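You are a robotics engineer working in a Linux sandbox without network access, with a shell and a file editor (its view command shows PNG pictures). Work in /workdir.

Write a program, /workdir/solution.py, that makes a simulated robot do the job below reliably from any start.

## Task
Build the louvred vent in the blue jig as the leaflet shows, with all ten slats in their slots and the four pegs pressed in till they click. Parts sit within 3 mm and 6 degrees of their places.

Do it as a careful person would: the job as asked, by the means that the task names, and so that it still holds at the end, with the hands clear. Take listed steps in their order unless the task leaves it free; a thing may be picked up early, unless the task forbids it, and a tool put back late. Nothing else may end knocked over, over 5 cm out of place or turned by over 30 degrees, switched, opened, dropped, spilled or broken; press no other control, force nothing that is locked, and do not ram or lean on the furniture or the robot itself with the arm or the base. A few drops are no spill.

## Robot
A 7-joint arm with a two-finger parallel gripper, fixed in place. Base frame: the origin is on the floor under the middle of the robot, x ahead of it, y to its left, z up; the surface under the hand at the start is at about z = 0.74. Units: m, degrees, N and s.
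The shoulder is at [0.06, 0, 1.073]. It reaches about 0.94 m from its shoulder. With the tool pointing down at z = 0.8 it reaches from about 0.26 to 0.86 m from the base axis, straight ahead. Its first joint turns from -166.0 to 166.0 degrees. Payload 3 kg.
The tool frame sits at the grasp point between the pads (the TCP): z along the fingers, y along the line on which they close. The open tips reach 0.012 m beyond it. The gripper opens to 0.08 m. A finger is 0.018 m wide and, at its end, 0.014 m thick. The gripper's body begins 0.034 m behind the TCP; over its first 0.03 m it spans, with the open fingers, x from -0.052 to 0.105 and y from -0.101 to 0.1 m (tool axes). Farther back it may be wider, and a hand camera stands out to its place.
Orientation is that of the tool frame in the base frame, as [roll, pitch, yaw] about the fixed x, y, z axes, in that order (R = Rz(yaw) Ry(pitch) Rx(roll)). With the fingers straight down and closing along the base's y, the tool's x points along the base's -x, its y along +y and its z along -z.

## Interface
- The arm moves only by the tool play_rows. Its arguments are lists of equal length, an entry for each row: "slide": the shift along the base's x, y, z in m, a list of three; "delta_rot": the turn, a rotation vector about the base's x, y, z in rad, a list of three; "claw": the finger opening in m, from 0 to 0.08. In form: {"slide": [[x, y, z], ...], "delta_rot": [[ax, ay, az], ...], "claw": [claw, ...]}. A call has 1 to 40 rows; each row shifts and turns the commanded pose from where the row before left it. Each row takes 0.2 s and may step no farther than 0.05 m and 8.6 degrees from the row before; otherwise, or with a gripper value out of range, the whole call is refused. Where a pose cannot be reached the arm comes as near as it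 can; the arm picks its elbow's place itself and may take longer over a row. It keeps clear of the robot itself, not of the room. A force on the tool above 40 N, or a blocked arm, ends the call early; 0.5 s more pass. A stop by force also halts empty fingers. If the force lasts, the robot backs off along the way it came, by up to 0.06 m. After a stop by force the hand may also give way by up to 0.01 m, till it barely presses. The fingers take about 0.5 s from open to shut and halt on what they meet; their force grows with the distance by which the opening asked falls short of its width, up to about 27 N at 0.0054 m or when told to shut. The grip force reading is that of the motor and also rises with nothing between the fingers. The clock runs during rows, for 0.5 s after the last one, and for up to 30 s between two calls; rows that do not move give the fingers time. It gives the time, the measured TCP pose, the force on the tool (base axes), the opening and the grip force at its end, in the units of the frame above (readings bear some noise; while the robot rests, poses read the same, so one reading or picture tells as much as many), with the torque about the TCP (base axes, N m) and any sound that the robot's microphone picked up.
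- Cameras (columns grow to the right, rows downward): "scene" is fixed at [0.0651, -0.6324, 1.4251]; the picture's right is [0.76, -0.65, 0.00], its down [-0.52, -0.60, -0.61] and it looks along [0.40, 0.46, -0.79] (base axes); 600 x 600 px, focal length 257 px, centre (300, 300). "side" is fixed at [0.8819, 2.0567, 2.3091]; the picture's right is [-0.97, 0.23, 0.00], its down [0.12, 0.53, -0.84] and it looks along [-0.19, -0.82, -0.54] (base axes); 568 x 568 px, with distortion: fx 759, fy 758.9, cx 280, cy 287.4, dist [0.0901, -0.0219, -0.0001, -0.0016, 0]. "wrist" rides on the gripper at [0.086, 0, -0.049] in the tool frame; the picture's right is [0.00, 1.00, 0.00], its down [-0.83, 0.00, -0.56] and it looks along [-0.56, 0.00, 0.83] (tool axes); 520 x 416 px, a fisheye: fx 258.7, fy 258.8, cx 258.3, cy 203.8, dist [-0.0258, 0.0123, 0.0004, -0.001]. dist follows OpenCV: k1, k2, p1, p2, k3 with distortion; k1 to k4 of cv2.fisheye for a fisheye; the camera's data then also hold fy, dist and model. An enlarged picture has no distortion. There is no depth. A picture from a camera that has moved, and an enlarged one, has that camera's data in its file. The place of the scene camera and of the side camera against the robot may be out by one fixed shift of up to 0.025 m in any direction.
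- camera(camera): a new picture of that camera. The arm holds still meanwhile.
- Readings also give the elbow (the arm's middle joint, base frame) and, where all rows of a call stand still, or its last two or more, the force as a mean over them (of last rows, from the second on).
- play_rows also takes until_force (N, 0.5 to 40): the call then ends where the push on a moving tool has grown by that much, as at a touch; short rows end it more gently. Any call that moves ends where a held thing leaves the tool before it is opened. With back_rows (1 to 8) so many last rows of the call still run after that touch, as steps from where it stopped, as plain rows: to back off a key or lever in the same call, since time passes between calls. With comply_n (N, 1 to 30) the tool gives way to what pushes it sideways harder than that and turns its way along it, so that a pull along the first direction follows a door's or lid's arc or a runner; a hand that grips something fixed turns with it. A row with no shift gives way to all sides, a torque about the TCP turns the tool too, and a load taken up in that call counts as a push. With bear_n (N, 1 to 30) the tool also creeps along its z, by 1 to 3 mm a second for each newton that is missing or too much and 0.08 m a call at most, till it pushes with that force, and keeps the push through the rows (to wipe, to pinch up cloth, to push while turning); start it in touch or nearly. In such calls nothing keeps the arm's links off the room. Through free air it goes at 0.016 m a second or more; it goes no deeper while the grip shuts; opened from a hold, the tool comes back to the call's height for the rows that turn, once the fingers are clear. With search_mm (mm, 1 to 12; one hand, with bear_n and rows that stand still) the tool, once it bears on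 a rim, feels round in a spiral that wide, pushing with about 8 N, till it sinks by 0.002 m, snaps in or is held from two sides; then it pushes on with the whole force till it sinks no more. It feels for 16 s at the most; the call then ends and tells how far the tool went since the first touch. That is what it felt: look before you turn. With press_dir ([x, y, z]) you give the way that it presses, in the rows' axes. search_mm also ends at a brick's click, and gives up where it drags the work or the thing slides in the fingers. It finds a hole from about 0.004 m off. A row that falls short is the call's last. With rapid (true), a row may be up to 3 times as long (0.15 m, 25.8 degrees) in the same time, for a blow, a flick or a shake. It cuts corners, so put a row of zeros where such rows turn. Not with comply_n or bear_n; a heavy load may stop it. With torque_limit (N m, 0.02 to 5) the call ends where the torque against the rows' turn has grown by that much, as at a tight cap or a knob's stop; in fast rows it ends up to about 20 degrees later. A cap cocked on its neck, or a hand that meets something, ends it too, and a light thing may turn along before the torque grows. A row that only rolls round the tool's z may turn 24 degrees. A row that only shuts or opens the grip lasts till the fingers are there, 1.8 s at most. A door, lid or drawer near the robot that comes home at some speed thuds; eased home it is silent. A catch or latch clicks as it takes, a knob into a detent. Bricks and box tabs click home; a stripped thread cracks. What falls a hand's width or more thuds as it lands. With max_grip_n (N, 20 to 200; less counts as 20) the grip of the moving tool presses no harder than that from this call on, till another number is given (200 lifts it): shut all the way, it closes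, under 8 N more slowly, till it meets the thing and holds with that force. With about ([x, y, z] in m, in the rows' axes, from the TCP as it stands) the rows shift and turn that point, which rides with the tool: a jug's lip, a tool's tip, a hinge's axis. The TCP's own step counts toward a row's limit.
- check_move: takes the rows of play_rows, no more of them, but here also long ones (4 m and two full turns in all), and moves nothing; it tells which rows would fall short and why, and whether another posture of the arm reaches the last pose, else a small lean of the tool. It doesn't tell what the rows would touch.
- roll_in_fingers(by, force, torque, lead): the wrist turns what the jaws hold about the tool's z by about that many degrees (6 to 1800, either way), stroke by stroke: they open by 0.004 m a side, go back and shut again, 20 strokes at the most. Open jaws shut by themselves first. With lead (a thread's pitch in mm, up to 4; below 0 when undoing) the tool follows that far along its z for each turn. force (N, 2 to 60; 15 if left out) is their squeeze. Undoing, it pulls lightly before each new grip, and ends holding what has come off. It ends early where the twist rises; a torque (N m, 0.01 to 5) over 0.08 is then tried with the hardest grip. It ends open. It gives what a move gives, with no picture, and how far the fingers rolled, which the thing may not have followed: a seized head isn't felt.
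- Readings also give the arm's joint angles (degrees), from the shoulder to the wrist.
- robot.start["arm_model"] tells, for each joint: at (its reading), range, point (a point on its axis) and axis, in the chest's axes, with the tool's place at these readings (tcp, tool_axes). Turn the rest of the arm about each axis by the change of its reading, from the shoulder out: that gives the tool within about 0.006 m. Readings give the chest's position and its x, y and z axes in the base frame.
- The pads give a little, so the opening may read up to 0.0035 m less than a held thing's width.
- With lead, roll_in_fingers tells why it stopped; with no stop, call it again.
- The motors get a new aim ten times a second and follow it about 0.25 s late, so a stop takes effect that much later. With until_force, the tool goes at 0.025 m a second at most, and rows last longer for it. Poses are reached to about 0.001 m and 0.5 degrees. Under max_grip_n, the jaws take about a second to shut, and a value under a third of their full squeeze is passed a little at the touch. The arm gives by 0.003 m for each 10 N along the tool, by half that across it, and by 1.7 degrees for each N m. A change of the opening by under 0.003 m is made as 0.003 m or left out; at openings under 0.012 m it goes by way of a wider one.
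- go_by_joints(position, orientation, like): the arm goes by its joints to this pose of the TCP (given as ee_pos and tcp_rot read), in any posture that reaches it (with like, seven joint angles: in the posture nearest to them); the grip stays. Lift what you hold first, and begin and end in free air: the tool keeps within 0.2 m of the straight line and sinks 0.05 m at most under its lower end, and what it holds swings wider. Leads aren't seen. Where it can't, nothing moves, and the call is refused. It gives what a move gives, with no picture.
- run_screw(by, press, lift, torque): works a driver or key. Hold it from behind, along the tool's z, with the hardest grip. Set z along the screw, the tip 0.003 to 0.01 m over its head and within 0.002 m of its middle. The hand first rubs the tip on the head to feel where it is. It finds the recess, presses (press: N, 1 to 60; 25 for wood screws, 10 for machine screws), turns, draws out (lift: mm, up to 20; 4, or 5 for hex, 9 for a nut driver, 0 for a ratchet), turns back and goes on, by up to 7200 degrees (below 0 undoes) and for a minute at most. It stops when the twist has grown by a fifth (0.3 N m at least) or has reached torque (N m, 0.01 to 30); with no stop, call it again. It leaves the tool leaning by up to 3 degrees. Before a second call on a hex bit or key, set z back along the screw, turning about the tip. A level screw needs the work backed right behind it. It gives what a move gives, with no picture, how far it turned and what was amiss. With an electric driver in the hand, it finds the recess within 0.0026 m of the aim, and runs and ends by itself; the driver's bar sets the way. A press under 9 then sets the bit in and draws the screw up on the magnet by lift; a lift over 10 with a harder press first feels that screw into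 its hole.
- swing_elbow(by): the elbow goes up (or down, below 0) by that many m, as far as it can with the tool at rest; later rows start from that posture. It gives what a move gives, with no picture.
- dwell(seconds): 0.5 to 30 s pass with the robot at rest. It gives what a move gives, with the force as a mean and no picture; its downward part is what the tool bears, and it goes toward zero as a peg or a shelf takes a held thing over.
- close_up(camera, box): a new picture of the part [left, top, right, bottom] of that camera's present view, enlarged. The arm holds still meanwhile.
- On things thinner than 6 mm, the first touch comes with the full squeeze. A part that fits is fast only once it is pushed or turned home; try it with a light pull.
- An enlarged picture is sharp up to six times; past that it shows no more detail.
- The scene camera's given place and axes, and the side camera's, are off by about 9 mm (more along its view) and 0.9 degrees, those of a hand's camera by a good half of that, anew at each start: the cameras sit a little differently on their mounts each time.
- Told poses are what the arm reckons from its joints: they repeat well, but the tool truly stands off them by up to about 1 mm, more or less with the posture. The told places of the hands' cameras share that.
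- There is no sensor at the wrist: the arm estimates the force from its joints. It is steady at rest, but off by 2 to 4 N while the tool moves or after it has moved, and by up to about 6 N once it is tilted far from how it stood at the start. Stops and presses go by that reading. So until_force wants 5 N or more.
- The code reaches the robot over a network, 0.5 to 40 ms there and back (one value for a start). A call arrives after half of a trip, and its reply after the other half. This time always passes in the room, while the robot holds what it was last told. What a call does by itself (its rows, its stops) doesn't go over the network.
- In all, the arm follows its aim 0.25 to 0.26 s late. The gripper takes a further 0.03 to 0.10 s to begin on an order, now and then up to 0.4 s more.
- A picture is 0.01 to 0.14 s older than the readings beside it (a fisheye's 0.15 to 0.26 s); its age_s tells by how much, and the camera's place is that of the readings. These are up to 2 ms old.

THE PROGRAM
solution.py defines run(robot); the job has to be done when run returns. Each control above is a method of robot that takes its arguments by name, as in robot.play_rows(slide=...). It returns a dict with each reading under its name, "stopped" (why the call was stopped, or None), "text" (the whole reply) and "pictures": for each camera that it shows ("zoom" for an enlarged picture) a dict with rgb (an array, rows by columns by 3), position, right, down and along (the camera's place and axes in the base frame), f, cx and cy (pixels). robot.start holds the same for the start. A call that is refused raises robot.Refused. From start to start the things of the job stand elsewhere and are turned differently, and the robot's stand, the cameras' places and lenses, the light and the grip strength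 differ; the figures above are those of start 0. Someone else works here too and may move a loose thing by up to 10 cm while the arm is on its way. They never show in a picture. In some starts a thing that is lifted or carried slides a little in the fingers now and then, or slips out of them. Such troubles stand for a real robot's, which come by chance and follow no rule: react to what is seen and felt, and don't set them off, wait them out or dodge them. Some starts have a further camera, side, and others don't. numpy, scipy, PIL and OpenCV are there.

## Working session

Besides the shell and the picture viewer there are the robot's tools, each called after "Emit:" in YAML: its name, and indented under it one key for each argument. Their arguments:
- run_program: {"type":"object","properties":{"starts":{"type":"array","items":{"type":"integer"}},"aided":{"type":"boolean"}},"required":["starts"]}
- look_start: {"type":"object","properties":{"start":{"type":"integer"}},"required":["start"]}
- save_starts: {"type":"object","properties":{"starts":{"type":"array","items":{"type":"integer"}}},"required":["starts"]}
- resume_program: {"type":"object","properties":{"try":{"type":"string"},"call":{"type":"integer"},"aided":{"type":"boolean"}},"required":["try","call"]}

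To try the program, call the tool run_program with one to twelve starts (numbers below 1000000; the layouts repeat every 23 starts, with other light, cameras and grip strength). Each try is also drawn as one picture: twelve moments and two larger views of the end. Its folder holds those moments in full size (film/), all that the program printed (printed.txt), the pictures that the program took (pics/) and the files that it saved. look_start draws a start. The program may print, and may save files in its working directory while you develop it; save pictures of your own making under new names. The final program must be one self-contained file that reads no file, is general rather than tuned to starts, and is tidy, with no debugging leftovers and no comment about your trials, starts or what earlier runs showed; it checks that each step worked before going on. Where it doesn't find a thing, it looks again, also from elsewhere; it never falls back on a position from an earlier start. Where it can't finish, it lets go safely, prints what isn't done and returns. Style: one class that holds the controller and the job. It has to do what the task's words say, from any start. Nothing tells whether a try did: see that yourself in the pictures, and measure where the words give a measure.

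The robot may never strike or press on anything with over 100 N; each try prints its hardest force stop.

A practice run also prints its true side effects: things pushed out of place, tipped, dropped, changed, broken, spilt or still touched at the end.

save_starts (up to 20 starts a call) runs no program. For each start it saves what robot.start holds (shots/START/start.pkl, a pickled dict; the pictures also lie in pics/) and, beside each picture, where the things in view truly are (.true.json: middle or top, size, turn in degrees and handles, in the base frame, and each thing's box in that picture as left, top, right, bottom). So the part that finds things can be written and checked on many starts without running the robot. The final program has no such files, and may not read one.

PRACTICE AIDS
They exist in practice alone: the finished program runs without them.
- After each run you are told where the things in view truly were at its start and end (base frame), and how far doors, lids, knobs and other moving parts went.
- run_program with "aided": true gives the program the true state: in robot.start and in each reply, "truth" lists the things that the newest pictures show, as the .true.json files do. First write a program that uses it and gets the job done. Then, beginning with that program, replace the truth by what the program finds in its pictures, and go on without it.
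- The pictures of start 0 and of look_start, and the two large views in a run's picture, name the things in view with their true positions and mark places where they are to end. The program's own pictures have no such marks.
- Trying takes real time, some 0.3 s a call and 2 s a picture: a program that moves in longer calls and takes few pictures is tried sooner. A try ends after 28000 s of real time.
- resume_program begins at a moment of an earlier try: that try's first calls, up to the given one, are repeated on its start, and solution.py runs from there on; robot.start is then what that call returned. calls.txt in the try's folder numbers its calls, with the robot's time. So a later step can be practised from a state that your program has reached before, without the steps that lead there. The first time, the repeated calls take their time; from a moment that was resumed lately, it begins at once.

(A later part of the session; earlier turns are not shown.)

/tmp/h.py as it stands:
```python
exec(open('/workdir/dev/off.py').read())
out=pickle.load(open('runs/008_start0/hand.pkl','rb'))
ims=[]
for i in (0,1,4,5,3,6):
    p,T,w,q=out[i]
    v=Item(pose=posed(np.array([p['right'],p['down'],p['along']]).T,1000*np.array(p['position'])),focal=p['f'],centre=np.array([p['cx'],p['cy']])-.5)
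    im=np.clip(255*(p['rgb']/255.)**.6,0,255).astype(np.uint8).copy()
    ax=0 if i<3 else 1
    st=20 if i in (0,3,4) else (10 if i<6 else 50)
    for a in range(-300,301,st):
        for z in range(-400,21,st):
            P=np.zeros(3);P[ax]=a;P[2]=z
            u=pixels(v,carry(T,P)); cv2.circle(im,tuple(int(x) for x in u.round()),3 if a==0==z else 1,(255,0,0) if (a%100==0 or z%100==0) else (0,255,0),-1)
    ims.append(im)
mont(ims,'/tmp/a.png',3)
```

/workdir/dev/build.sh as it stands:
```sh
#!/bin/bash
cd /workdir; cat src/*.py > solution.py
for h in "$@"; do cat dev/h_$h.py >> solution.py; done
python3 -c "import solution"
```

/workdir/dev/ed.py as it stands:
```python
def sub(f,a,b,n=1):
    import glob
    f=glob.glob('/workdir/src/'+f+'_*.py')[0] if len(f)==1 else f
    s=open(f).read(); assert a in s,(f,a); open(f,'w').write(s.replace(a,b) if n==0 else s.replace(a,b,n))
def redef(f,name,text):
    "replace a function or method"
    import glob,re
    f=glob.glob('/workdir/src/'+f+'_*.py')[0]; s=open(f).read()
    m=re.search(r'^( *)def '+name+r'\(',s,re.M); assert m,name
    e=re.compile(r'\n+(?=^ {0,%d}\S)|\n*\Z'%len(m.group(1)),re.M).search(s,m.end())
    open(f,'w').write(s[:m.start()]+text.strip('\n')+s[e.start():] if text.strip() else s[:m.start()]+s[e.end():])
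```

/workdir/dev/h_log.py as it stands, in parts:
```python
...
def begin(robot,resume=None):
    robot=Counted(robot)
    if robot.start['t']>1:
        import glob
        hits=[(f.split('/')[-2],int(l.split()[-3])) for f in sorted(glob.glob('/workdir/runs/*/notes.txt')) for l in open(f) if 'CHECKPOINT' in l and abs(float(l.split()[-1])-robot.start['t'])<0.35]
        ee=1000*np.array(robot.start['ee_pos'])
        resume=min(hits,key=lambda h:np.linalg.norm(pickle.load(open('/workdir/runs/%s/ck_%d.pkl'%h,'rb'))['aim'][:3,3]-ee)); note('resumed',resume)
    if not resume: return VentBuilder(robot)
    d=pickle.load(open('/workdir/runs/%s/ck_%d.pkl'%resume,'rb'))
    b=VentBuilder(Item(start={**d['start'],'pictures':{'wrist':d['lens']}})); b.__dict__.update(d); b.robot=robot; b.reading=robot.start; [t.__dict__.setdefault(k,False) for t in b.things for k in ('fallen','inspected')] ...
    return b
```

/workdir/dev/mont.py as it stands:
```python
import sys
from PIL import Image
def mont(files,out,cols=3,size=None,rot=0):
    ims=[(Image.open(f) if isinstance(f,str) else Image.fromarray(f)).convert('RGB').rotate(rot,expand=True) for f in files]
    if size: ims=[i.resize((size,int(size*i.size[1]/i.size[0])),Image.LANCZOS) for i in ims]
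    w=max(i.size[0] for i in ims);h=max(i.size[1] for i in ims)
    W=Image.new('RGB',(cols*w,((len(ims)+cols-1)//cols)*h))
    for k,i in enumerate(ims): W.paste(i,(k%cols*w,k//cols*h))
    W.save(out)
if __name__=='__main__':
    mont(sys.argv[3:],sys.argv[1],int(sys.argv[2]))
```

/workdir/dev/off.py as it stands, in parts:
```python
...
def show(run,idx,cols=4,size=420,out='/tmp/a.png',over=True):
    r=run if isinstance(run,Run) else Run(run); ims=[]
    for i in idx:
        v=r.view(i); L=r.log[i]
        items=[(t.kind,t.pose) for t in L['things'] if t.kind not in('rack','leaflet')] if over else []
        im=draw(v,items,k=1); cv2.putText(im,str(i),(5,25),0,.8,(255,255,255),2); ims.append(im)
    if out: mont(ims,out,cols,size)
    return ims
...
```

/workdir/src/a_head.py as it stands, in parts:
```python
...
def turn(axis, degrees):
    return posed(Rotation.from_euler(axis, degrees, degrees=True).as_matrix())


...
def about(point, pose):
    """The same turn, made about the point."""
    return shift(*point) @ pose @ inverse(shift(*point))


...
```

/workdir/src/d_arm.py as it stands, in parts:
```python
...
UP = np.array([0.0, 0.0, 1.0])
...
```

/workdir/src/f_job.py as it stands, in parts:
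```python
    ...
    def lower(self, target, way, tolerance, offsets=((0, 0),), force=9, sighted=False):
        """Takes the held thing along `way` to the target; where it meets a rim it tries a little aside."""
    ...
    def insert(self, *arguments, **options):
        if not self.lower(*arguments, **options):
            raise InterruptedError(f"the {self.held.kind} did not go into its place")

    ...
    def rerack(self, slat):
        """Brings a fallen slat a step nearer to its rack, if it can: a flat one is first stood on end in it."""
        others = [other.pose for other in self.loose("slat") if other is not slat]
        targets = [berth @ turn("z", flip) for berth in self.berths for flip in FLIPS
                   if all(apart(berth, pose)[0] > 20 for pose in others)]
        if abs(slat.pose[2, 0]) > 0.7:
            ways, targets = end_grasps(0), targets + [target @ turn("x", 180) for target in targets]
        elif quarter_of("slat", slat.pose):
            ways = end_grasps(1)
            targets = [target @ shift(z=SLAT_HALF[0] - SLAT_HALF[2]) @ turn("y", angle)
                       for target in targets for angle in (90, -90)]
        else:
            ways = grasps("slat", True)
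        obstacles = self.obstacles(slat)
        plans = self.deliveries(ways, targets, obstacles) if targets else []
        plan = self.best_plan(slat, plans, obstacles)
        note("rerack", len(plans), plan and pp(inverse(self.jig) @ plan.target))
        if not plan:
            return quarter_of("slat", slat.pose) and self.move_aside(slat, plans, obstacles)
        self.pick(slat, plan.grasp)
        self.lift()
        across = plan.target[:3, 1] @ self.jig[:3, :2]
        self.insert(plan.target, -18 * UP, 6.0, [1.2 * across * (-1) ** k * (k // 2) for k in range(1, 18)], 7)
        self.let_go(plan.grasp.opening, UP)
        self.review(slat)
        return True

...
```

```bash
cd /workdir && python3 - <<'E'
import sys; sys.path.insert(0,'dev')
from ed import *
sub('src/f_job.py','''        self.insert(plan.target, -18 * UP, 6.0, [1.2 * across * (-1) ** k * (k // 2) for k in range(1, 18)], 7)
''','''        offsets = [0.8 * across * (-1) ** k * (k // 2) for k in range(1, 16)]
        targets = [about(plan.target[:3, 3], turn("z", angle)) @ plan.target for angle in (0, 2.5, -2.5)]
        if not any(self.lower(target, -18 * UP, 6.0, offsets, 7) for target in targets):
            raise InterruptedError("the slat did not go into the rack")
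''')
E
cat dev/h_p.py; sed -n 168,318p src/e_look.py; grep -a "CHECKPOINT far cover" runs/050_*/notes.txt
```

```text
# deliberate peg drops over and beside the built frame
LIMIT=5
SEED=1
def run(robot):
    b = begin(robot); rng=np.random.default_rng(SEED+int(robot.start['t']*10)); fetch=b.fetch; fails=[0]
    def fetch2(kind,t):
        thing,plan=fetch(kind,t)
        if kind=='peg' and not fails[0]:
            for _ in range(50):
                xy=rng.uniform((-205,-105),(205,105)); T=(plan.target if rng.random()<.6 else thing.home)@inverse(thing.grip)
                T[:3,3]=carry(b.jig,(*xy,rng.uniform(115,135)))
                _,room,gap=b.assess([T])
                if room[0]>3 and gap[0]>5: break
            b.go(T); note('DROP',xy)
            b.robot.play_rows(slide=[[0,0,0]]*6,delta_rot=[[0,0,0]]*6,claw=[.03]*6); b.set_jaws(0.0)
        return thing,plan
    b.fetch=fetch2; _ck=checkpoint
    def ck(b,tag):
        _ck(b,tag); fails[0]=fails[0]+1 if tag=='setback' else 0
        if fails[0]>=LIMIT: raise RuntimeError('dev limit')
    globals()['checkpoint']=ck
    try: b.build()
    finally: dump(b)
                pose, share = fit_pose(near, shape, pose, (4, 4, 4, 15, 15, 0), (8, 4, 2, 1), covers)
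                pose = level_peg(pose)
            if min(likeness, share) > 0.35 and likeness * share > 0.25:
                found.append((likeness * share, pose))
        found.sort(key=lambda fit: -fit[0])
        note("found", kind, np.array([fit[0] for fit in found]))
        return [new_thing(kind, pose) for _, pose in found[:count]]

    def take_stock(self, views):
        for kind, count in STOCK.items():
            self.things += self.find_upright(views, kind, count)
            if kind == "slat":
                self.add_racks()
        self.find_missing(views)

    def settled(self, kind, pose):
        """The thing at a pose that was fitted freely; set exactly level if it lies on the bench."""
        if kind == "peg":
            pose = level_peg(pose)
        elif kind in ("strip", "slat") and quarter_of(kind, pose) > 1:
            pose = pose @ rolled(kind, 180)
        quarter = quarter_of(kind, pose)
        flat = pose @ inverse(resting(kind, quarter))
        middle = bounds(kind, pose)[:, 3]
        level_pose = shift(z=self.bench) @ turn("z", bearing(flat[:3, 0])) @ resting(kind, quarter)
        level_pose[:2, 3] += middle[:2] - bounds(kind, level_pose)[:2, 3]
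        if np.abs(carry(pose - level_pose, SHAPES[kind].corners)).max() < 3.5:
            return new_thing(kind, level_pose, fallen=quarter > 0, inspected=True)
        return new_thing(kind, pose, fallen=True, inspected=True)

    def fit_freely(self, views, kind, guess):
        """The pose of a thing that may lie any way up near the guess, and the share of edges borne out."""
        def best():
            sunk = -gaps(np.array([bounds(kind, pose) for pose, _ in fits]), ground).clip(max=0)
            worths = [share for _, share in fits] - 0.02 * sunk
            return max((fit for fit, worth in zip(fits, worths) if worth > worths.max() - doubt),
                       key=lambda fit: evidence(views, shape, fit[0], covers))

        shape, covers, ground = SHAPES[kind], self.covers(), self.obstacles()[:2]
        if shape.high[0] > 100:  # the shorter parts reach into slots and holes
            ground += [bounds(thing.kind, thing.pose) for thing in self.things if thing.built]
        doubt = 0.2 if "stile" in kind else 0.03  # a stile's plain faces fit easily, its slots don't
        rolls = range(0, {"peg": 1, "block": 1, "strip": 180, "slat": 180}.get(kind, 360), 30)
        fits = [fit_resting(views, shape, guess, 8, covers)]
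        for reaches in ((16, 8, 4, 2, 1), (8, 4, 2, 1)):
            middle = bounds(kind, guess)[:, 3]
            for roll, flip in product(rolls, FLIPS if kind == "peg" or "stile" in kind else [0]):
                pose = guess @ rolled(kind, roll, flip)
                for slack, steps in (((15, 15, 15, 0, 8, 8), reaches), ((8, 8, 8, 15, 8, 8), reaches[1:])):
                    fits.append(fit_pose(views, shape, pose, slack, steps, covers, posed(pose[:3, :3], middle)))
                    pose = fits[-1][0]
            fits.append(fit_lengthwise(views, shape, best()[0], covers))
            guess = best()[0]
        return best()

    def inspect(self, kind, guess):
        """Looks from three sides at what may be a thing of the kind, whichever way up; None if it is none."""
        shape, middle, views = SHAPES[kind], bounds(kind, guess)[:, 3], []
        reach = np.linalg.norm(shape.high - shape.low) / 2 + 35
        for heading in (110, 0, -110):
            headings = bearing(middle[:2] - SHOULDER) + heading * np.array([1, 0.5, 0])
            self.look_from(middle, 120 + reach, headings, (0, 20, 40, -20), 25)
            views.append(self.anchored(self.picture(middle + ring(0, 0, 0, reach))))
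        pose, share = self.fit_freely(views, kind, guess)
        note("inspect", kind, views[0].n, share, pp(inverse(self.jig) @ pose), quarter_of(kind, pose), "from", pp(inverse(self.jig) @ guess))
        twins = [bounds(kind, thing.pose) for thing in self.things
                 if thing.kind == kind and abs(thing.pose[:3, 0] @ pose[:3, 0]) > 0.97]
        known = gaps(bounds(kind, pose)[None], twins) < -0.7 * min(shape.high - shape.low)
        return self.settled(kind, pose) if share > 0.55 and not known else None

    def search(self, views, kind):
        """Looks for a thing that may have fallen any way up, and onto others."""
        guesses = [(thing.pose, 0.6) for thing in self.lost if thing.kind == kind]
        for height, quarter in product(range(0, 61, 12), [0] if kind in ("peg", "block") else (0, 1)):
            guesses += self.likely_poses(views, kind, 2, quarter, height)
        tried = []
        for pose, _ in sorted(guesses, key=lambda guess: -guess[1]):
            middle = bounds(kind, pose)[:, 3]
            if len(tried) < 4 and all(np.linalg.norm(middle - other) > 20 for other in tried):
                tried.append(middle)
                if thing := self.inspect(kind, pose):
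                    return thing
        return None

    def find_missing(self, views):
        for kind, count in STOCK.items():
            while sum(thing.kind == kind for thing in self.things) < count and (thing := self.search(views, kind)):
                self.things.append(thing)
                self.lost = [other for other in self.lost if other.kind != kind]
        self.add_racks()

    def look_again(self, aside):
        """Finds the loose things that are no longer where they were."""
        views = self.survey_views(aside)
        for thing in [thing for kind in STOCK for thing in self.loose(kind)]:
            shape = SHAPES[thing.kind]
            pose, share = fit_lengthwise(nearest_views(views, shape, thing.pose), shape, thing.pose, self.covers(thing))
            if share < 0.6: note("still there?", thing.kind, share, apart(pose, thing.pose)[0])
            if share < 0.45 or np.abs(carry(pose - thing.pose, shape.corners)).max() > 5:
                self.forget(thing)
        self.find_missing(views)
        if self.lost:
            raise InterruptedError(f"the {self.lost[0].kind} was not found again")

    def forget(self, thing):
        self.things = [other for other in self.things if other is not thing]

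    def lose(self, thing, why):
        """Gives up what was known of the thing, but for where it would be had it fallen straight down."""
        self.forget(thing)
        poses = np.array([shift(z=-depth) @ thing.pose for depth in range(0, 600, 3)])
        gap = gaps(carry_boxes(poses, [bounds(thing.kind, np.eye(4))]), self.obstacles())
        self.lost.append(new_thing(thing.kind, poses[np.argmax(gap < 1)]))
        raise InterruptedError(f"the {thing.kind} {why}")

    def tell_stiles_apart(self):
        """Only a close look shows on which side the slots are, and which way they lean."""
        stiles = self.loose("near stile") + self.loose("far stile")
        kinds, readings = [stile.kind for stile in stiles], []
        for stile in stiles:
            views, covers = [], self.covers(stile)
            for x in (-70, 70):
                part = stile.pose @ shift(x, 0, FRAME_TOP)
                self.look_at(part[:3, 3], 200)
                views.append(self.picture(carry(part, cuboid(-130, 130, -35, 35, -40, 0))))
            fits = {kind: [fit_lengthwise(views, SHAPES[kind], stile.pose @ turn("z", angle), covers)[0]
                           for angle in (0, 180)] for kind in kinds}
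            readings.append({kind: max(((slot_score(views, SHAPES[kind], pose, covers), pose) for pose in poses),
                                       key=lambda fit: fit[0]) for kind, poses in fits.items()})
            note("stile", stile.kind, [(kind, np.array([slot_score(views, SHAPES[kind], pose, covers) for pose in poses])) for kind, poses in fits.items()])
        kinds = max(kinds, kinds[::-1], key=lambda order: sum(seen[kind][0] for seen, kind in zip(readings, order)))
        for stile, seen, kind in zip(stiles, readings, kinds):
            stile.kind, stile.pose = kind, seen[kind][1]

    def add_racks(self):
        """A rack stands under every row of five slats."""
        slats = [slat for slat in self.loose("slat") if not slat.fallen]
        for slat in slats:
            row = [other for other in slats if apart(slat.pose, other.pose)[0] < 2.3 * RACK_PITCH]
            if len(row) == 5:
                self.things = [thing for thing in self.things
                               if thing.kind != "rack" or apart(thing.pose, slat.pose)[0] > 150]
                middle = posed(slat.pose[:3, :3], np.mean([other.pose[:3, 3] for other in row], 0))
                self.things.append(new_thing("rack", middle @ inverse(resting("slat"))))

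    def loose(self, kind):
        return [thing for thing in self.things if thing.kind == kind and not thing.built]

    def covers(self, thing=None):
        return bodies(other for other in self.things if other is not thing and other.kind != "rack")

runs/050_start69/notes.txt:[629] CHECKPOINT far cover strip 629 t 1119.4
runs/050_start70/notes.txt:[753] CHECKPOINT far cover strip 753 t 1334.4
runs/050_start71/notes.txt:[674] CHECKPOINT far cover strip 674 t 1181.0
runs/050_start72/notes.txt:[663] CHECKPOINT far cover strip 663 t 1189.8
runs/050_start73/notes.txt:[617] CHECKPOINT far cover strip 617 t 1073.0
runs/050_start74/notes.txt:[599] CHECKPOINT far cover strip 599 t 1035.5
runs/050_start75/notes.txt:[1053] CHECKPOINT far cover strip 1053 t 1786.8
runs/050_start76/notes.txt:[598] CHECKPOINT far cover strip 598 t 1035.1
runs/050_start77/notes.txt:[632] CHECKPOINT far cover strip 632 t 1117.0
runs/050_start78/notes.txt:[664] CHECKPOINT far cover strip 664 t 1200.0
runs/050_start79/notes.txt:[698] CHECKPOINT far cover strip 698 t 1227.3
runs/050_start80/notes.txt:[678] CHECKPOINT far cover strip 678 t 1202.6
```

```bash
cd /workdir; sed -i "s/robot.start\['t'\])<0.35/robot.start['t'])<2.5/" dev/h_log.py && sed -i 's/rng.uniform((-205,-105),(205,105))/rng.uniform((-140,-55),(140,55))/; s/^LIMIT=.*/LIMIT=4/' dev/h_p.py && bash dev/build.sh log p; rm -f notes.txt
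```

```text
(no output)
```

Emit:
resume_program:
  try: "050_start69"
  call: 629

```text
start 69: the program ran to its end; ended at 2285 s after 711 calls; force stops 0; side effects: none; picture: runs/051_start69/film.png
truly, at the start (base frame, m): near louvre stile middle [0.467, 0.048, 0.76], turned 177.0 degrees; dovetailed rail middle [0.508, 0.239, 0.76], turned 1.0 degrees; cover strip middle [0.297, -0.226, 0.746], turned -92.0 degrees; louvre slat middle [0.293, 0.237, 0.77], turned 148.0 degrees; louvre slat middle [0.323, 0.223, 0.77], turned 148.0 degrees; louvre slat middle [0.353, 0.209, 0.77], turned 148.0 degrees; louvre slat middle [0.383, 0.195, 0.77], turned 148.0 degrees; louvre slat middle [0.413, 0.181, 0.77], turned 148.0 degrees; far louvre stile middle [0.55, -0.461, 0.76], turned -2.0 degrees; dovetailed rail middle [0.486, -0.599, 0.76], turned -5.0 degrees; cover strip middle [0.614, -0.212, 0.746], turned 87.0 degrees; louvre slat middle [0.287, -0.632, 0.77], turned 0.0 degrees; louvre slat middle [0.32, -0.631, 0.77], turned 0.0 degrees; louvre slat middle [0.352, -0.629, 0.77], turned 0.0 degrees; louvre slat middle [0.385, -0.628, 0.77], turned 0.0 degrees; louvre slat middle [0.418, -0.626, 0.77], turned 0.0 degrees
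truly, at the end (base frame, m): near louvre stile middle [0.365, -0.21, 0.769], turned -90.0 degrees; dovetailed rail middle [0.446, -0.042, 0.769], turned -90.0 degrees; cover strip middle [0.366, -0.21, 0.795], turned -90.0 degrees; louvre slat middle [0.446, -0.335, 0.769], turned 90.0 degrees; louvre slat middle [0.445, -0.167, 0.769], turned 90.0 degrees; louvre slat middle [0.445, -0.139, 0.769], turned 90.0 degrees; louvre slat middle [0.446, -0.111, 0.769], turned 90.0 degrees; louvre slat middle [0.445, -0.083, 0.769], turned 90.0 degrees; far louvre stile middle [0.525, -0.209, 0.769], turned -90.0 degrees; dovetailed rail middle [0.446, -0.378, 0.769], turned -90.0 degrees; cover strip middle [0.527, -0.209, 0.795], turned 91.0 degrees; louvre slat middle [0.446, -0.307, 0.769], turned 90.0 degrees; louvre slat middle [0.446, -0.279, 0.769], turned 90.0 degrees; louvre slat middle [0.445, -0.251, 0.769], turned 90.0 degrees; louvre slat middle [0.445, -0.223, 0.769], turned 90.0 degrees; louvre slat middle [0.446, -0.195, 0.769], turned 90.0 degrees
Setback: the peg slipped out of the fingers.
Setback: the peg slipped out of the fingers.
Setback: the peg was not found again.
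Setback: the peg slipped out of the fingers.
Setback: the peg was not found again.
Setback: something is in the way at the peg.
Setback: no loose peg was found.
Setback: no loose peg was found.
Setback: the peg did not go into its place.
Setback: no loose peg was found.
Stopped, because dev limit. Not done: peg 4.
```

Emit:
resume_program:
  try: "050_start74"
  call: 599

```text
start 74: the program ran to its end; ended at 1849 s after 430 calls; force stops 0; side effects: none; picture: runs/052_start74/film.png
truly, at the start (base frame, m): near louvre stile middle [0.487, 0.129, 0.76], turned -180.0 degrees; dovetailed rail middle [0.545, 0.255, 0.76], turned 0.0 degrees; cover strip middle [0.336, -0.139, 0.746], turned -91.0 degrees; louvre slat middle [0.33, 0.253, 0.77], turned 180.0 degrees; louvre slat middle [0.36, 0.267, 0.77], turned 180.0 degrees; louvre slat middle [0.39, 0.28, 0.77], turned 180.0 degrees; louvre slat middle [0.42, 0.293, 0.77], turned 180.0 degrees; louvre slat middle [0.451, 0.306, 0.77], turned 180.0 degrees; far louvre stile middle [0.52, -0.432, 0.76], turned 0.0 degrees; dovetailed rail middle [0.534, -0.582, 0.76], turned -3.0 degrees; cover strip middle [0.677, -0.111, 0.746], turned -85.0 degrees; louvre slat middle [0.33, -0.541, 0.77], turned 179.0 degrees; louvre slat middle [0.363, -0.54, 0.77], turned 179.0 degrees; louvre slat middle [0.396, -0.54, 0.77], turned 179.0 degrees; louvre slat middle [0.429, -0.54, 0.77], turned 179.0 degrees; louvre slat middle [0.462, -0.539, 0.77], turned 179.0 degrees
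truly, at the end (base frame, m): near louvre stile middle [0.415, -0.159, 0.769], turned -90.0 degrees; dovetailed rail middle [0.495, 0.009, 0.769], turned -90.0 degrees; cover strip middle [0.415, -0.16, 0.795], turned -90.0 degrees; louvre slat middle [0.494, -0.061, 0.769], turned 90.0 degrees; louvre slat middle [0.496, -0.033, 0.769], turned 90.0 degrees; louvre slat middle [0.495, -0.089, 0.769], turned 90.0 degrees; louvre slat middle [0.495, -0.257, 0.769], turned 90.0 degrees; louvre slat middle [0.495, -0.285, 0.769], turned 90.0 degrees; far louvre stile middle [0.575, -0.159, 0.769], turned -90.0 degrees; dovetailed rail middle [0.495, -0.327, 0.769], turned -90.0 degrees; cover strip middle [0.575, -0.159, 0.795], turned -90.0 degrees; louvre slat middle [0.494, -0.229, 0.769], turned 90.0 degrees; louvre slat middle [0.495, -0.201, 0.769], turned 90.0 degrees; louvre slat middle [0.495, -0.173, 0.769], turned 90.0 degrees; louvre slat middle [0.495, -0.145, 0.769], turned 90.0 degrees; louvre slat middle [0.494, -0.117, 0.769], turned 90.0 degrees
Setback: the peg slipped out of the fingers.
Setback: the peg slipped out of the fingers.
Setback: the peg was not found again.
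Setback: the peg was not found again.
Setback: the peg slipped out of the fingers.
Setback: no peg can be taken.
Setback: no loose peg was found.
Setback: no peg can be taken.
Stopped, because dev limit. Not done: peg 3, peg 4.
```

Emit:
resume_program:
  try: "050_start72"
  call: 663

```text
start 72: the program ran to its end; ended at 1975 s after 434 calls; force stops 0; side effects: none; picture: runs/053_start72/film.png
truly, at the start (base frame, m): near louvre stile middle [0.332, 0.466, 0.76], turned 45.0 degrees; dovetailed rail middle [0.231, 0.614, 0.76], turned 49.0 degrees; cover strip middle [0.373, 0.168, 0.746], turned -38.0 degrees; louvre slat middle [0.094, 0.467, 0.77], turned -137.0 degrees; louvre slat middle [0.118, 0.489, 0.77], turned -137.0 degrees; louvre slat middle [0.142, 0.512, 0.77], turned -135.0 degrees; louvre slat middle [0.166, 0.535, 0.77], turned -138.0 degrees; louvre slat middle [0.19, 0.558, 0.77], turned -137.0 degrees; far louvre stile middle [0.834, 0.286, 0.76], turned -46.0 degrees; dovetailed rail middle [0.854, -0.007, 0.76], turned 49.0 degrees; cover strip middle [0.611, 0.385, 0.746], turned -44.0 degrees; louvre slat middle [0.666, -0.103, 0.77], turned -135.0 degrees; louvre slat middle [0.694, -0.084, 0.77], turned -135.0 degrees; louvre slat middle [0.721, -0.065, 0.77], turned -135.0 degrees; louvre slat middle [0.748, -0.046, 0.77], turned -135.0 degrees; louvre slat middle [0.775, -0.028, 0.77], turned -135.0 degrees
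truly, at the end (base frame, m): near louvre stile middle [0.442, 0.216, 0.769], turned -45.0 degrees; dovetailed rail middle [0.38, 0.391, 0.769], turned -45.0 degrees; cover strip middle [0.442, 0.216, 0.795], turned -45.0 degrees; louvre slat middle [0.587, 0.183, 0.769], turned 135.0 degrees; louvre slat middle [0.468, 0.302, 0.769], turned 135.0 degrees; louvre slat middle [0.449, 0.322, 0.769], turned 135.0 degrees; louvre slat middle [0.429, 0.342, 0.769], turned 135.0 degrees; louvre slat middle [0.409, 0.362, 0.769], turned 135.0 degrees; far louvre stile middle [0.555, 0.329, 0.769], turned -45.0 degrees; dovetailed rail middle [0.617, 0.154, 0.769], turned -45.0 degrees; cover strip middle [0.556, 0.33, 0.795], turned -45.0 degrees; louvre slat middle [0.567, 0.203, 0.769], turned 135.0 degrees; louvre slat middle [0.547, 0.223, 0.769], turned 135.0 degrees; louvre slat middle [0.488, 0.282, 0.769], turned 135.0 degrees; louvre slat middle [0.508, 0.263, 0.769], turned 135.0 degrees; louvre slat middle [0.528, 0.243, 0.769], turned 135.0 degrees
Setback: the peg slipped out of the fingers.
Setback: the peg slipped out of the fingers.
Setback: the peg had to be pushed out of a tight spot.
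Setback: no loose peg was found.
Setback: no loose peg was found.
Setback: no loose peg was found.
Setback: no loose peg was found.
Stopped, because dev limit. Not done: peg 4.
```

```bash
cd /workdir; for r in runs/05[1-3]_*; do echo == $r; grep -a -e DROP -e SETB -e inspect -e shove -e "move aside" -e "CHECKPOINT peg" $r/notes.txt | cut -c1-170; done
```

```text
== runs/051_start69
[646] DROP (-40.51 2.23)
[648] SETBACK the peg slipped out of the fingers
[678] inspect peg 13 0.9 (-52.83 0.85 36.43 -11.35 116.69 -49.48) 0 from (-47.63 5.41 47.1 14.06 83.29 -15.63)
[681] move aside peg (-52.83 0.85 36.43 31.44 107.85 -21.56) (-12.27 195.16 -0.85 -41.83 76.33 46.45)
[743] CHECKPOINT peg 1 743 t 1330.0
[760] DROP (99.68 22.91)
[762] SETBACK the peg slipped out of the fingers
[792] inspect peg 37 0.39 (110.47 44.9 51.56 92.45 0.43 -125.74) 0 from (107.33 26.36 53.07 107.12 23.45 -118.86)
[795] inspect peg 40 0.35 (658.02 235.23 0.02 74.07 -68.47 72.21) 0 from (660 250 11.15 -64.84 64.84 72.01)
[798] inspect peg 43 0.0 (656.79 233.16 59.15 -50.8 72.54 56.41) 0 from (656.79 233.16 59.15 -50.8 72.54 56.41)
[801] inspect peg 46 0.0 (657.79 292.43 35.15 -7.33 83.77 8.14) 0 from (657.79 292.43 35.15 -7.33 83.77 8.14)
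[801] SETBACK the peg was not found again
[831] inspect peg 59 0.87 (98.21 47.4 36.38 140.62 1.59 -105.11) 0 from (107.33 26.36 53.07 107.12 23.45 -118.86)
[833] move aside peg (98.21 47.4 36.38 141.91 5.36 -106.29) None
[870] CHECKPOINT peg 2 870 t 1571.8
[870] move aside peg (98.21 47.4 36.38 141.91 5.36 -106.29) None
[885] DROP (101.8 35.54)
[887] SETBACK the peg slipped out of the fingers
[916] inspect peg 78 0.43 (109.57 50.39 19.85 -161.56 54.51 41.89) 0 from (94.19 39.78 91.17 -0.17 0.28 149.85)
[919] inspect peg 81 0.0 (645.57 283.79 59.15 -71.72 60.18 79.66) 0 from (645.57 283.79 59.15 -71.72 60.18 79.66)
[922] inspect peg 84 0.16 (651.7 298.68 6.96 -61.11 -65.38 -70.58) 0 from (660 266 11.15 64.84 64.84 -72.01)
[925] inspect peg 87 0.0 (661.79 301.57 47.15 7.33 83.77 -8.14) 0 from (661.79 301.57 47.15 7.33 83.77 -8.14)
[925] SETBACK the peg was not found again
[955] inspect peg 100 0.39 (91.88 44.4 39.15 -173.33 43.94 19.22) 0 from (94.19 39.78 91.17 -0.17 0.28 149.85)
[958] inspect peg 103 0.0 (651.21 302.84 59.15 78.49 54.96 -87.17) 0 from (651.21 302.84 59.15 78.49 54.96 -87.17)
[964] inspect peg 106 0.82 (98.03 44.66 36.11 142.7 -5.06 -105.54) 0 from (98 46 47.15 -120.44 0 133.77)
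[967] inspect peg 109 0.0 (651.21 302.84 59.15 78.49 54.96 -87.17) 0 from (651.21 302.84 59.15 78.49 54.96 -87.17)
[974] inspect peg 112 0.08 (-672.47 341.2 33.24 63.98 63.95 -72.5) 0 from (-660 350 23.15 64.84 64.84 -72.01)
[980] inspect peg 115 0.14 (-677.53 324.59 56.71 -84.2 37.92 117.07) 0 from (-665.16 336.79 47.15 -109.76 19.35 121.9)
[984] inspect peg 118 0.03 (-649.93 350.42 59.21 65.69 66.07 -71.26) 0 from (-648 342 47.15 64.84 64.84 -72.01)
[984] move aside peg (98.03 44.66 36.11 144.7 0 -107.02) (10.03 200.54 -0.85 120.43 0.03 -133.75)
[997] SETBACK something is in the way at the peg
[1024] inspect peg 132 0.2 (653.45 248.47 14.1 -69.02 63.55 74.57) 0 from (660 250 11.15 -64.84 64.84 72.01)
[1027] inspect peg 135 0.23 (630.75 238.39 37.59 -64.77 -68.87 -69.17) 0 from (634 218 35.15 64.84 64.84 -72.01)
[1030] inspect peg 138 0.18 (653.83 266.65 13.65 68.77 69.05 -70.92) 0 from (660 272 11.15 64.84 64.84 -72.01)
[1033] inspect peg 141 0.1 (630.71 284.12 52.43 1.97 -91.02 4.11) 0 from (663.79 281.57 59.15 7.33 83.77 -8.14)
[1033] move aside peg (98.03 44.66 36.11 144.7 0 -107.02) (10.03 200.54 -0.85 120.43 0.03 -133.75)
[1070] inspect peg 148 0.89 (9.65 198.84 -0.63 118.69 -0.96 -131.38) 0 from (9.94 198.72 -0.93 119.7 1.56 -132.94)
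[1108] CHECKPOINT peg 3 1108 t 1990.4
[1108] SETBACK no loose peg was found
[1135] inspect peg 164 0.2 (655.18 274.18 10.33 -66.36 -68.16 -67.93) 0 from (660 250 11.15 64.84 64.84 -72.01)
[1138] inspect peg 167 0.22 (651.5 312.72 58.6 59.75 -66.78 63.86) 0 from (658.79 333.16 59.15 -50.8 72.54 56.41)
[1141] inspect peg 170 0.13 (647.18 295.57 31.14 4.16 -90.14 5.51) 0 from (670 300 35.15 -0 84 -0)
[1144] inspect peg 173 0.16 (666.65 257.04 47.15 70.35 61.16 -78.14) 0 from (660 258 47.15 64.84 64.84 -72.01)
[1144] SETBACK no loose peg was found
[1171] inspect peg 186 0.15 (640.62 288.32 59.61 -28.59 80.65 31.24) 0 from (652.72 295 59.15 -29.23 80.3 32.46)
[1174] inspect peg 189 0.16 (655.9 301.03 47.23 -28.8 74.2 34.77) 0 from (656.72 295 35.15 -29.23 80.3 32.46)
[1177] inspect peg 192 0.24 (656.07 314.54 58.93 69.43 69.22 -69.01) 0 from (660 316 59.15 64.84 64.84 -72.01)
[1183] inspect peg 195 0.89 (100.08 28.55 39.79 -23.04 34.81 0.53) 0 from (95.16 26.79 47.15 -14.65 83.08 16.27)
[1295] SETBACK the peg did not go into its place
[1328] inspect peg 212 0.21 (654.36 246.05 13.25 -64.86 -68.94 -69.15) 0 from (660 224 11.15 64.84 64.84 -72.01)
[1331] inspect peg 215 0.18 (618.43 233.25 54.6 -54.92 -64.45 -74.18) 0 from (636 214 35.15 64.84 64.84 -72.01)
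[1334] inspect peg 218 0.13 (673.43 200.97 38.22 -0.23 86.14 -0.27) 0 from (674 208 35.15 -0 84 -0)
[1337] inspect peg 221 0.25 (611.49 229.34 57.58 -69.12 -69.31 -69.44) 0 from (612 202 59.15 64.84 64.84 -72.01)
[1337] SETBACK no loose peg was found
== runs/052_start74
[614] DROP (-78.52 24.57)
[616] SETBACK the peg slipped out of the fingers
[646] inspect peg 13 0.93 (-81.14 26.2 36.81 2.92 105.42 -0.19) 0 from (-87.16 25.86 47 1.39 84.14 -1.68)
[648] move aside peg (-81.14 26.2 36.81 1.58 105.45 -1.22) (5.26 189.2 -0.85 -20.69 82.16 22.98)
[712] CHECKPOINT peg 1 712 t 1246.7
[715] move aside peg (3.37 194.15 -0.88 -22.47 81.83 24.95) (23.37 194.15 -0.85 -22.47 81.83 24.95)
[753] DROP (-128.61 50.79)
[755] SETBACK the peg slipped out of the fingers
[786] inspect peg 41 0.52 (-149.98 47.03 20.88 -23.42 83.48 26.53) 0 from (-135.38 46.5 50.92 -21.98 81.91 24.78)
[789] inspect peg 44 0.0 (657 334.72 59.15 -36.47 78.2 40.5) 0 from (657 334.72 59.15 -36.47 78.2 40.5)
[796] inspect peg 47 0.38 (-665.82 302.97 65.67 -78.92 39.24 108.83) 0 from (-657 318.72 47.15 -91.59 42.71 101.72)
[799] inspect peg 50 0.0 (657.16 270.79 59.15 -14.65 83.08 16.27) 0 from (657.16 270.79 59.15 -14.65 83.08 16.27)
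[799] SETBACK the peg was not found again
[831] inspect peg 63 0.42 (-149.69 47 21.39 -23.03 84.96 25.87) 0 from (-135.38 46.5 50.92 -21.98 81.91 24.78)
[834] inspect peg 66 0.03 (658.9 322.18 12.16 -65.31 65.32 71.74) 0 from (660 318 11.15 -64.84 64.84 72.01)
[837] inspect peg 69 0.0 (646.36 275.6 56.22 8.38 -95.73 7.54) 0 from (673.79 280.43 59.15 -7.33 83.77 8.14)
[844] inspect peg 72 0.28 (-675.55 316.85 44.61 -66.73 24.41 100.86) 0 from (-656.79 329.16 23.15 -78.49 54.96 87.17)
[844] SETBACK the peg was not found again
[876] inspect peg 85 0.56 (-150.07 46.99 20.08 -22.16 81.04 27.76) 0 from (-135.38 46.5 50.92 -21.98 81.91 24.78)
[878] move aside peg (-150.07 46.99 20.08 -23.35 80.59 26.35) None
[914] CHECKPOINT peg 2 914 t 1620.5
[914] move aside peg (-150.07 46.99 20.08 -23.35 80.59 26.35) None
[924] DROP (-62.29 7.1)
[926] SETBACK the peg slipped out of the fingers
[955] inspect peg 104 0.66 (-60.12 7.54 35.87 19.04 -1.08 165.54) 0 from (-67.7 6.75 79.42 0.42 0.41 165.04)
[955] move aside peg (-150.07 46.99 20.08 -23.35 80.59 26.35) None
[955] SETBACK no peg can be taken
[981] inspect peg 117 0.15 (653.67 270.11 58.64 -66.66 92.55 60.45) 0 from (656.79 267.16 59.15 -50.8 72.54 56.41)
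[984] inspect peg 120 0.09 (658.08 281.6 47.29 0.63 92.16 -0.53) 0 from (651.16 275.21 59.15 14.65 83.08 -16.27)
[987] inspect peg 123 0.14 (653.73 314.65 12.98 -67.77 68.05 70.36) 0 from (660 314 11.15 -64.84 64.84 72.01)
[994] inspect peg 126 0.29 (-657.01 293.23 80.19 -34.28 -48.08 -20.52) 0 from (-649.28 317 47.15 29.23 80.3 -32.46)
[994] SETBACK no loose peg was found
[1026] inspect peg 139 0.76 (-142.9 40.79 18.72 -64.22 68.23 74) 0 from (-144 40 11.15 -64.84 64.84 72.01)
[1026] move aside peg (-142.9 40.79 18.72 -65.8 65.8 71.36) None
[1026] SETBACK no peg can be taken
== runs/053_start72
[680] DROP (-58.22 41.71)
[682] SETBACK the peg slipped out of the fingers
[714] inspect peg 13 0.91 (-48.47 44.45 41.13 111.61 8.47 -124.36) 0 from (-49.06 44.5 48.14 113.87 12.61 -126.75)
[716] move aside peg (-48.47 44.45 41.13 112.99 12.72 -126.93) None
[759] CHECKPOINT peg 1 759 t 1371.9
[761] move aside peg (-48.47 44.45 41.13 112.99 12.72 -126.93) None
[777] DROP (129.84 6.99)
[779] SETBACK the peg slipped out of the fingers
[811] inspect peg 33 0.73 (136.41 2.29 35.97 -11.66 7.31 -136.13) 0 from (125.2 0.93 78.52 -0.21 -0.52 -135.38)
[811] move aside peg (-48.47 44.45 41.13 112.99 12.72 -126.93) None
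[849] CHECKPOINT peg 2 849 t 1560.6
[849] move aside peg (-48.47 44.45 41.13 112.99 12.72 -126.93) None
[849] shove (-48.47 44.45 41.13 112.99 12.72 -126.93) (-79.24 36.48 59.3 -2.62 19.89 14.85) (-49.3 44.5 59.3 -2.62 19.89 14.85)
[858] SETBACK the peg had to be pushed out of a tight spot
[890] inspect peg 49 0.9 (-41.92 38.85 36.26 123.11 -13.53 -83.61) 0 from (-48.47 44.45 41.13 112.99 12.72 -126.93)
[896] inspect peg 52 0.09 (-647.07 179.81 71.78 -115.73 0.06 -136.7) 0 from (-670 188 59.15 -120.44 0 133.77)
[899] inspect peg 55 0.0 (653.16 158.79 59.15 -14.65 83.08 16.27) 0 from (653.16 158.79 59.15 -14.65 83.08 16.27)
[905] inspect peg 58 0.05 (-643.37 212.55 37.07 122.92 0.12 131.4) 0 from (-662 202 35.15 -120.44 0 133.77)
[908] inspect peg 61 0.22 (-658.43 252.97 17.87 -60.09 -55.27 -90.7) 0 from (-658.43 216.21 23.15 71.72 60.18 -79.66)
[908] move aside peg (-41.92 38.85 36.26 133.17 23.19 -100.05) (33.47 215.63 -0.85 7.51 83.76 -8.34)
[967] CHECKPOINT peg 3 967 t 1770.7
[967] SETBACK no loose peg was found
[999] inspect peg 81 0.12 (-659.57 196.23 44.36 3.83 71.84 0.21) 0 from (-646 194 47.15 0 84 -0)
[1002] inspect peg 84 0.31 (-655.75 219.16 28.47 -52.24 -52.13 -105.79) 0 from (-658.79 208.84 23.15 78.49 54.96 -87.17)
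[1005] inspect peg 87 0.0 (656.72 143 59.15 29.23 80.3 -32.46) 0 from (656.72 143 59.15 29.23 80.3 -32.46)
[1008] inspect peg 90 0.0 (660 232 11.15 64.84 64.84 -72.01) 0 from (660 232 11.15 64.84 64.84 -72.01)
[1008] SETBACK no loose peg was found
[1040] inspect peg 103 0.1 (-644.32 183.46 74.03 -0.3 76.5 -0.34) 0 from (-638 192 59.15 0 84 -0)
[1043] inspect peg 106 0.3 (-652 218.04 34.93 -57.11 -56.41 -94.59) 0 from (-658.43 214.21 23.15 71.72 60.18 -79.66)
[1049] inspect peg 109 0.06 (-652.17 222.65 34.29 -109.38 -20.77 -121.14) 0 from (-663.16 205.21 35.15 109.76 19.35 -121.9)
[1052] inspect peg 112 0.0 (660 148 59.15 -64.84 64.84 72.01) 0 from (660 148 59.15 -64.84 64.84 72.01)
[1052] SETBACK no loose peg was found
[1085] inspect peg 125 0.12 (-652.13 179.03 61.49 -1.77 68.58 3.13) 0 from (-646 176 59.15 0 84 -0)
[1088] inspect peg 128 0.0 (637 159.28 59.15 36.47 78.2 -40.5) 0 from (637 159.28 59.15 36.47 78.2 -40.5)
[1091] inspect peg 131 0.0 (657 151.88 47.15 43.66 75.62 -48.49) 0 from (657 151.88 47.15 43.66 75.62 -48.49)
[1094] inspect peg 134 0.17 (-668.03 249.48 23.38 -57.55 -71.33 -61.03) 0 from (-660 208 23.15 64.84 64.84 -72.01)
[1094] SETBACK no loose peg was found
```

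```bash
cd /workdir; for r in runs/0[2-5]*; do [ -f $r/notes.txt ] && ! grep -a -q -e DROP -e resumed $r/notes.txt && grep -a -v -e drift -e CHECKP -e posture -e "still there" $r/notes.txt | grep -a -B1 -A1 "SETBACK the peg slipped" | grep -a -e "row" -e inspect | sed -e 's/the held thing.*//' -e 's/\(inspect peg [0-9]* [0-9.]* ([^ ]* [^ ]* [^ ]*\).*from \(([^ ]* [^ ]* [^ ]*\).*/\1 from \2/' | tr '\n' ' ' | sed "s|^|$r |; s|$|\n|"; done | cut -c1-420; python3 - <<'E'
import sys; sys.path.insert(0,'/workdir/dev')
from off import *
a=show('051_start69',[38,79,196,197],out=None,over=False)+show('052_start74',[42,105,106,140],out=None,over=False)+show('053_start72',[14,33,34,35],out=None,over=False)
mont(a,'/tmp/a.png',4,420)
E
```

```text
runs/022_start14 [68]       > stopped in row 22:  [98] inspect peg 36 (0.75 0.31) (389.48 207.33 -0.65 -119.86 -11.37 133.68) 0 [686]       > stopped in row 4:  [715] inspect peg 161 (0.88 0.31) (-67.86 235.18 -0.46 -0.61 84.32 -2.41) 0 
runs/043_start47 [89]       > stopped in row 4: the force on the tool passed its limit at 40 N (the readings are from after the stop); the commanded pose is now the measured one [117] inspect peg 41 0.83 (298.48 27.71 -0.85 from (299.16 27.21 -0.85 
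runs/043_start48 [688]       > stopped in row 7:  [718] inspect peg 163 0.74 (-156.46 143.75 -0.85 from (-157.16 144.79 -0.85 
runs/050_start70 [770]       > stopped in row 10:  [802] inspect peg 191 0.05 (-383.11 -8.89 40.77 from (-370.15 7.19 19.48 [936]       > stopped in row 21:  [966] inspect peg 220 0.0 (331.68 80.86 10.74 from (315.5 75.06 32.85 
runs/050_start78 [804]       > stopped in row 6:  [836] inspect peg 192 0.85 (85.59 283.23 -0.85 from (85.16 285.21 -0.85 
runs/050_start80 [152]       > stopped in row 10:  [180] inspect peg 53 0.97 (275.64 -22.17 -0.85 from (275 -20.12 -0.85 
```

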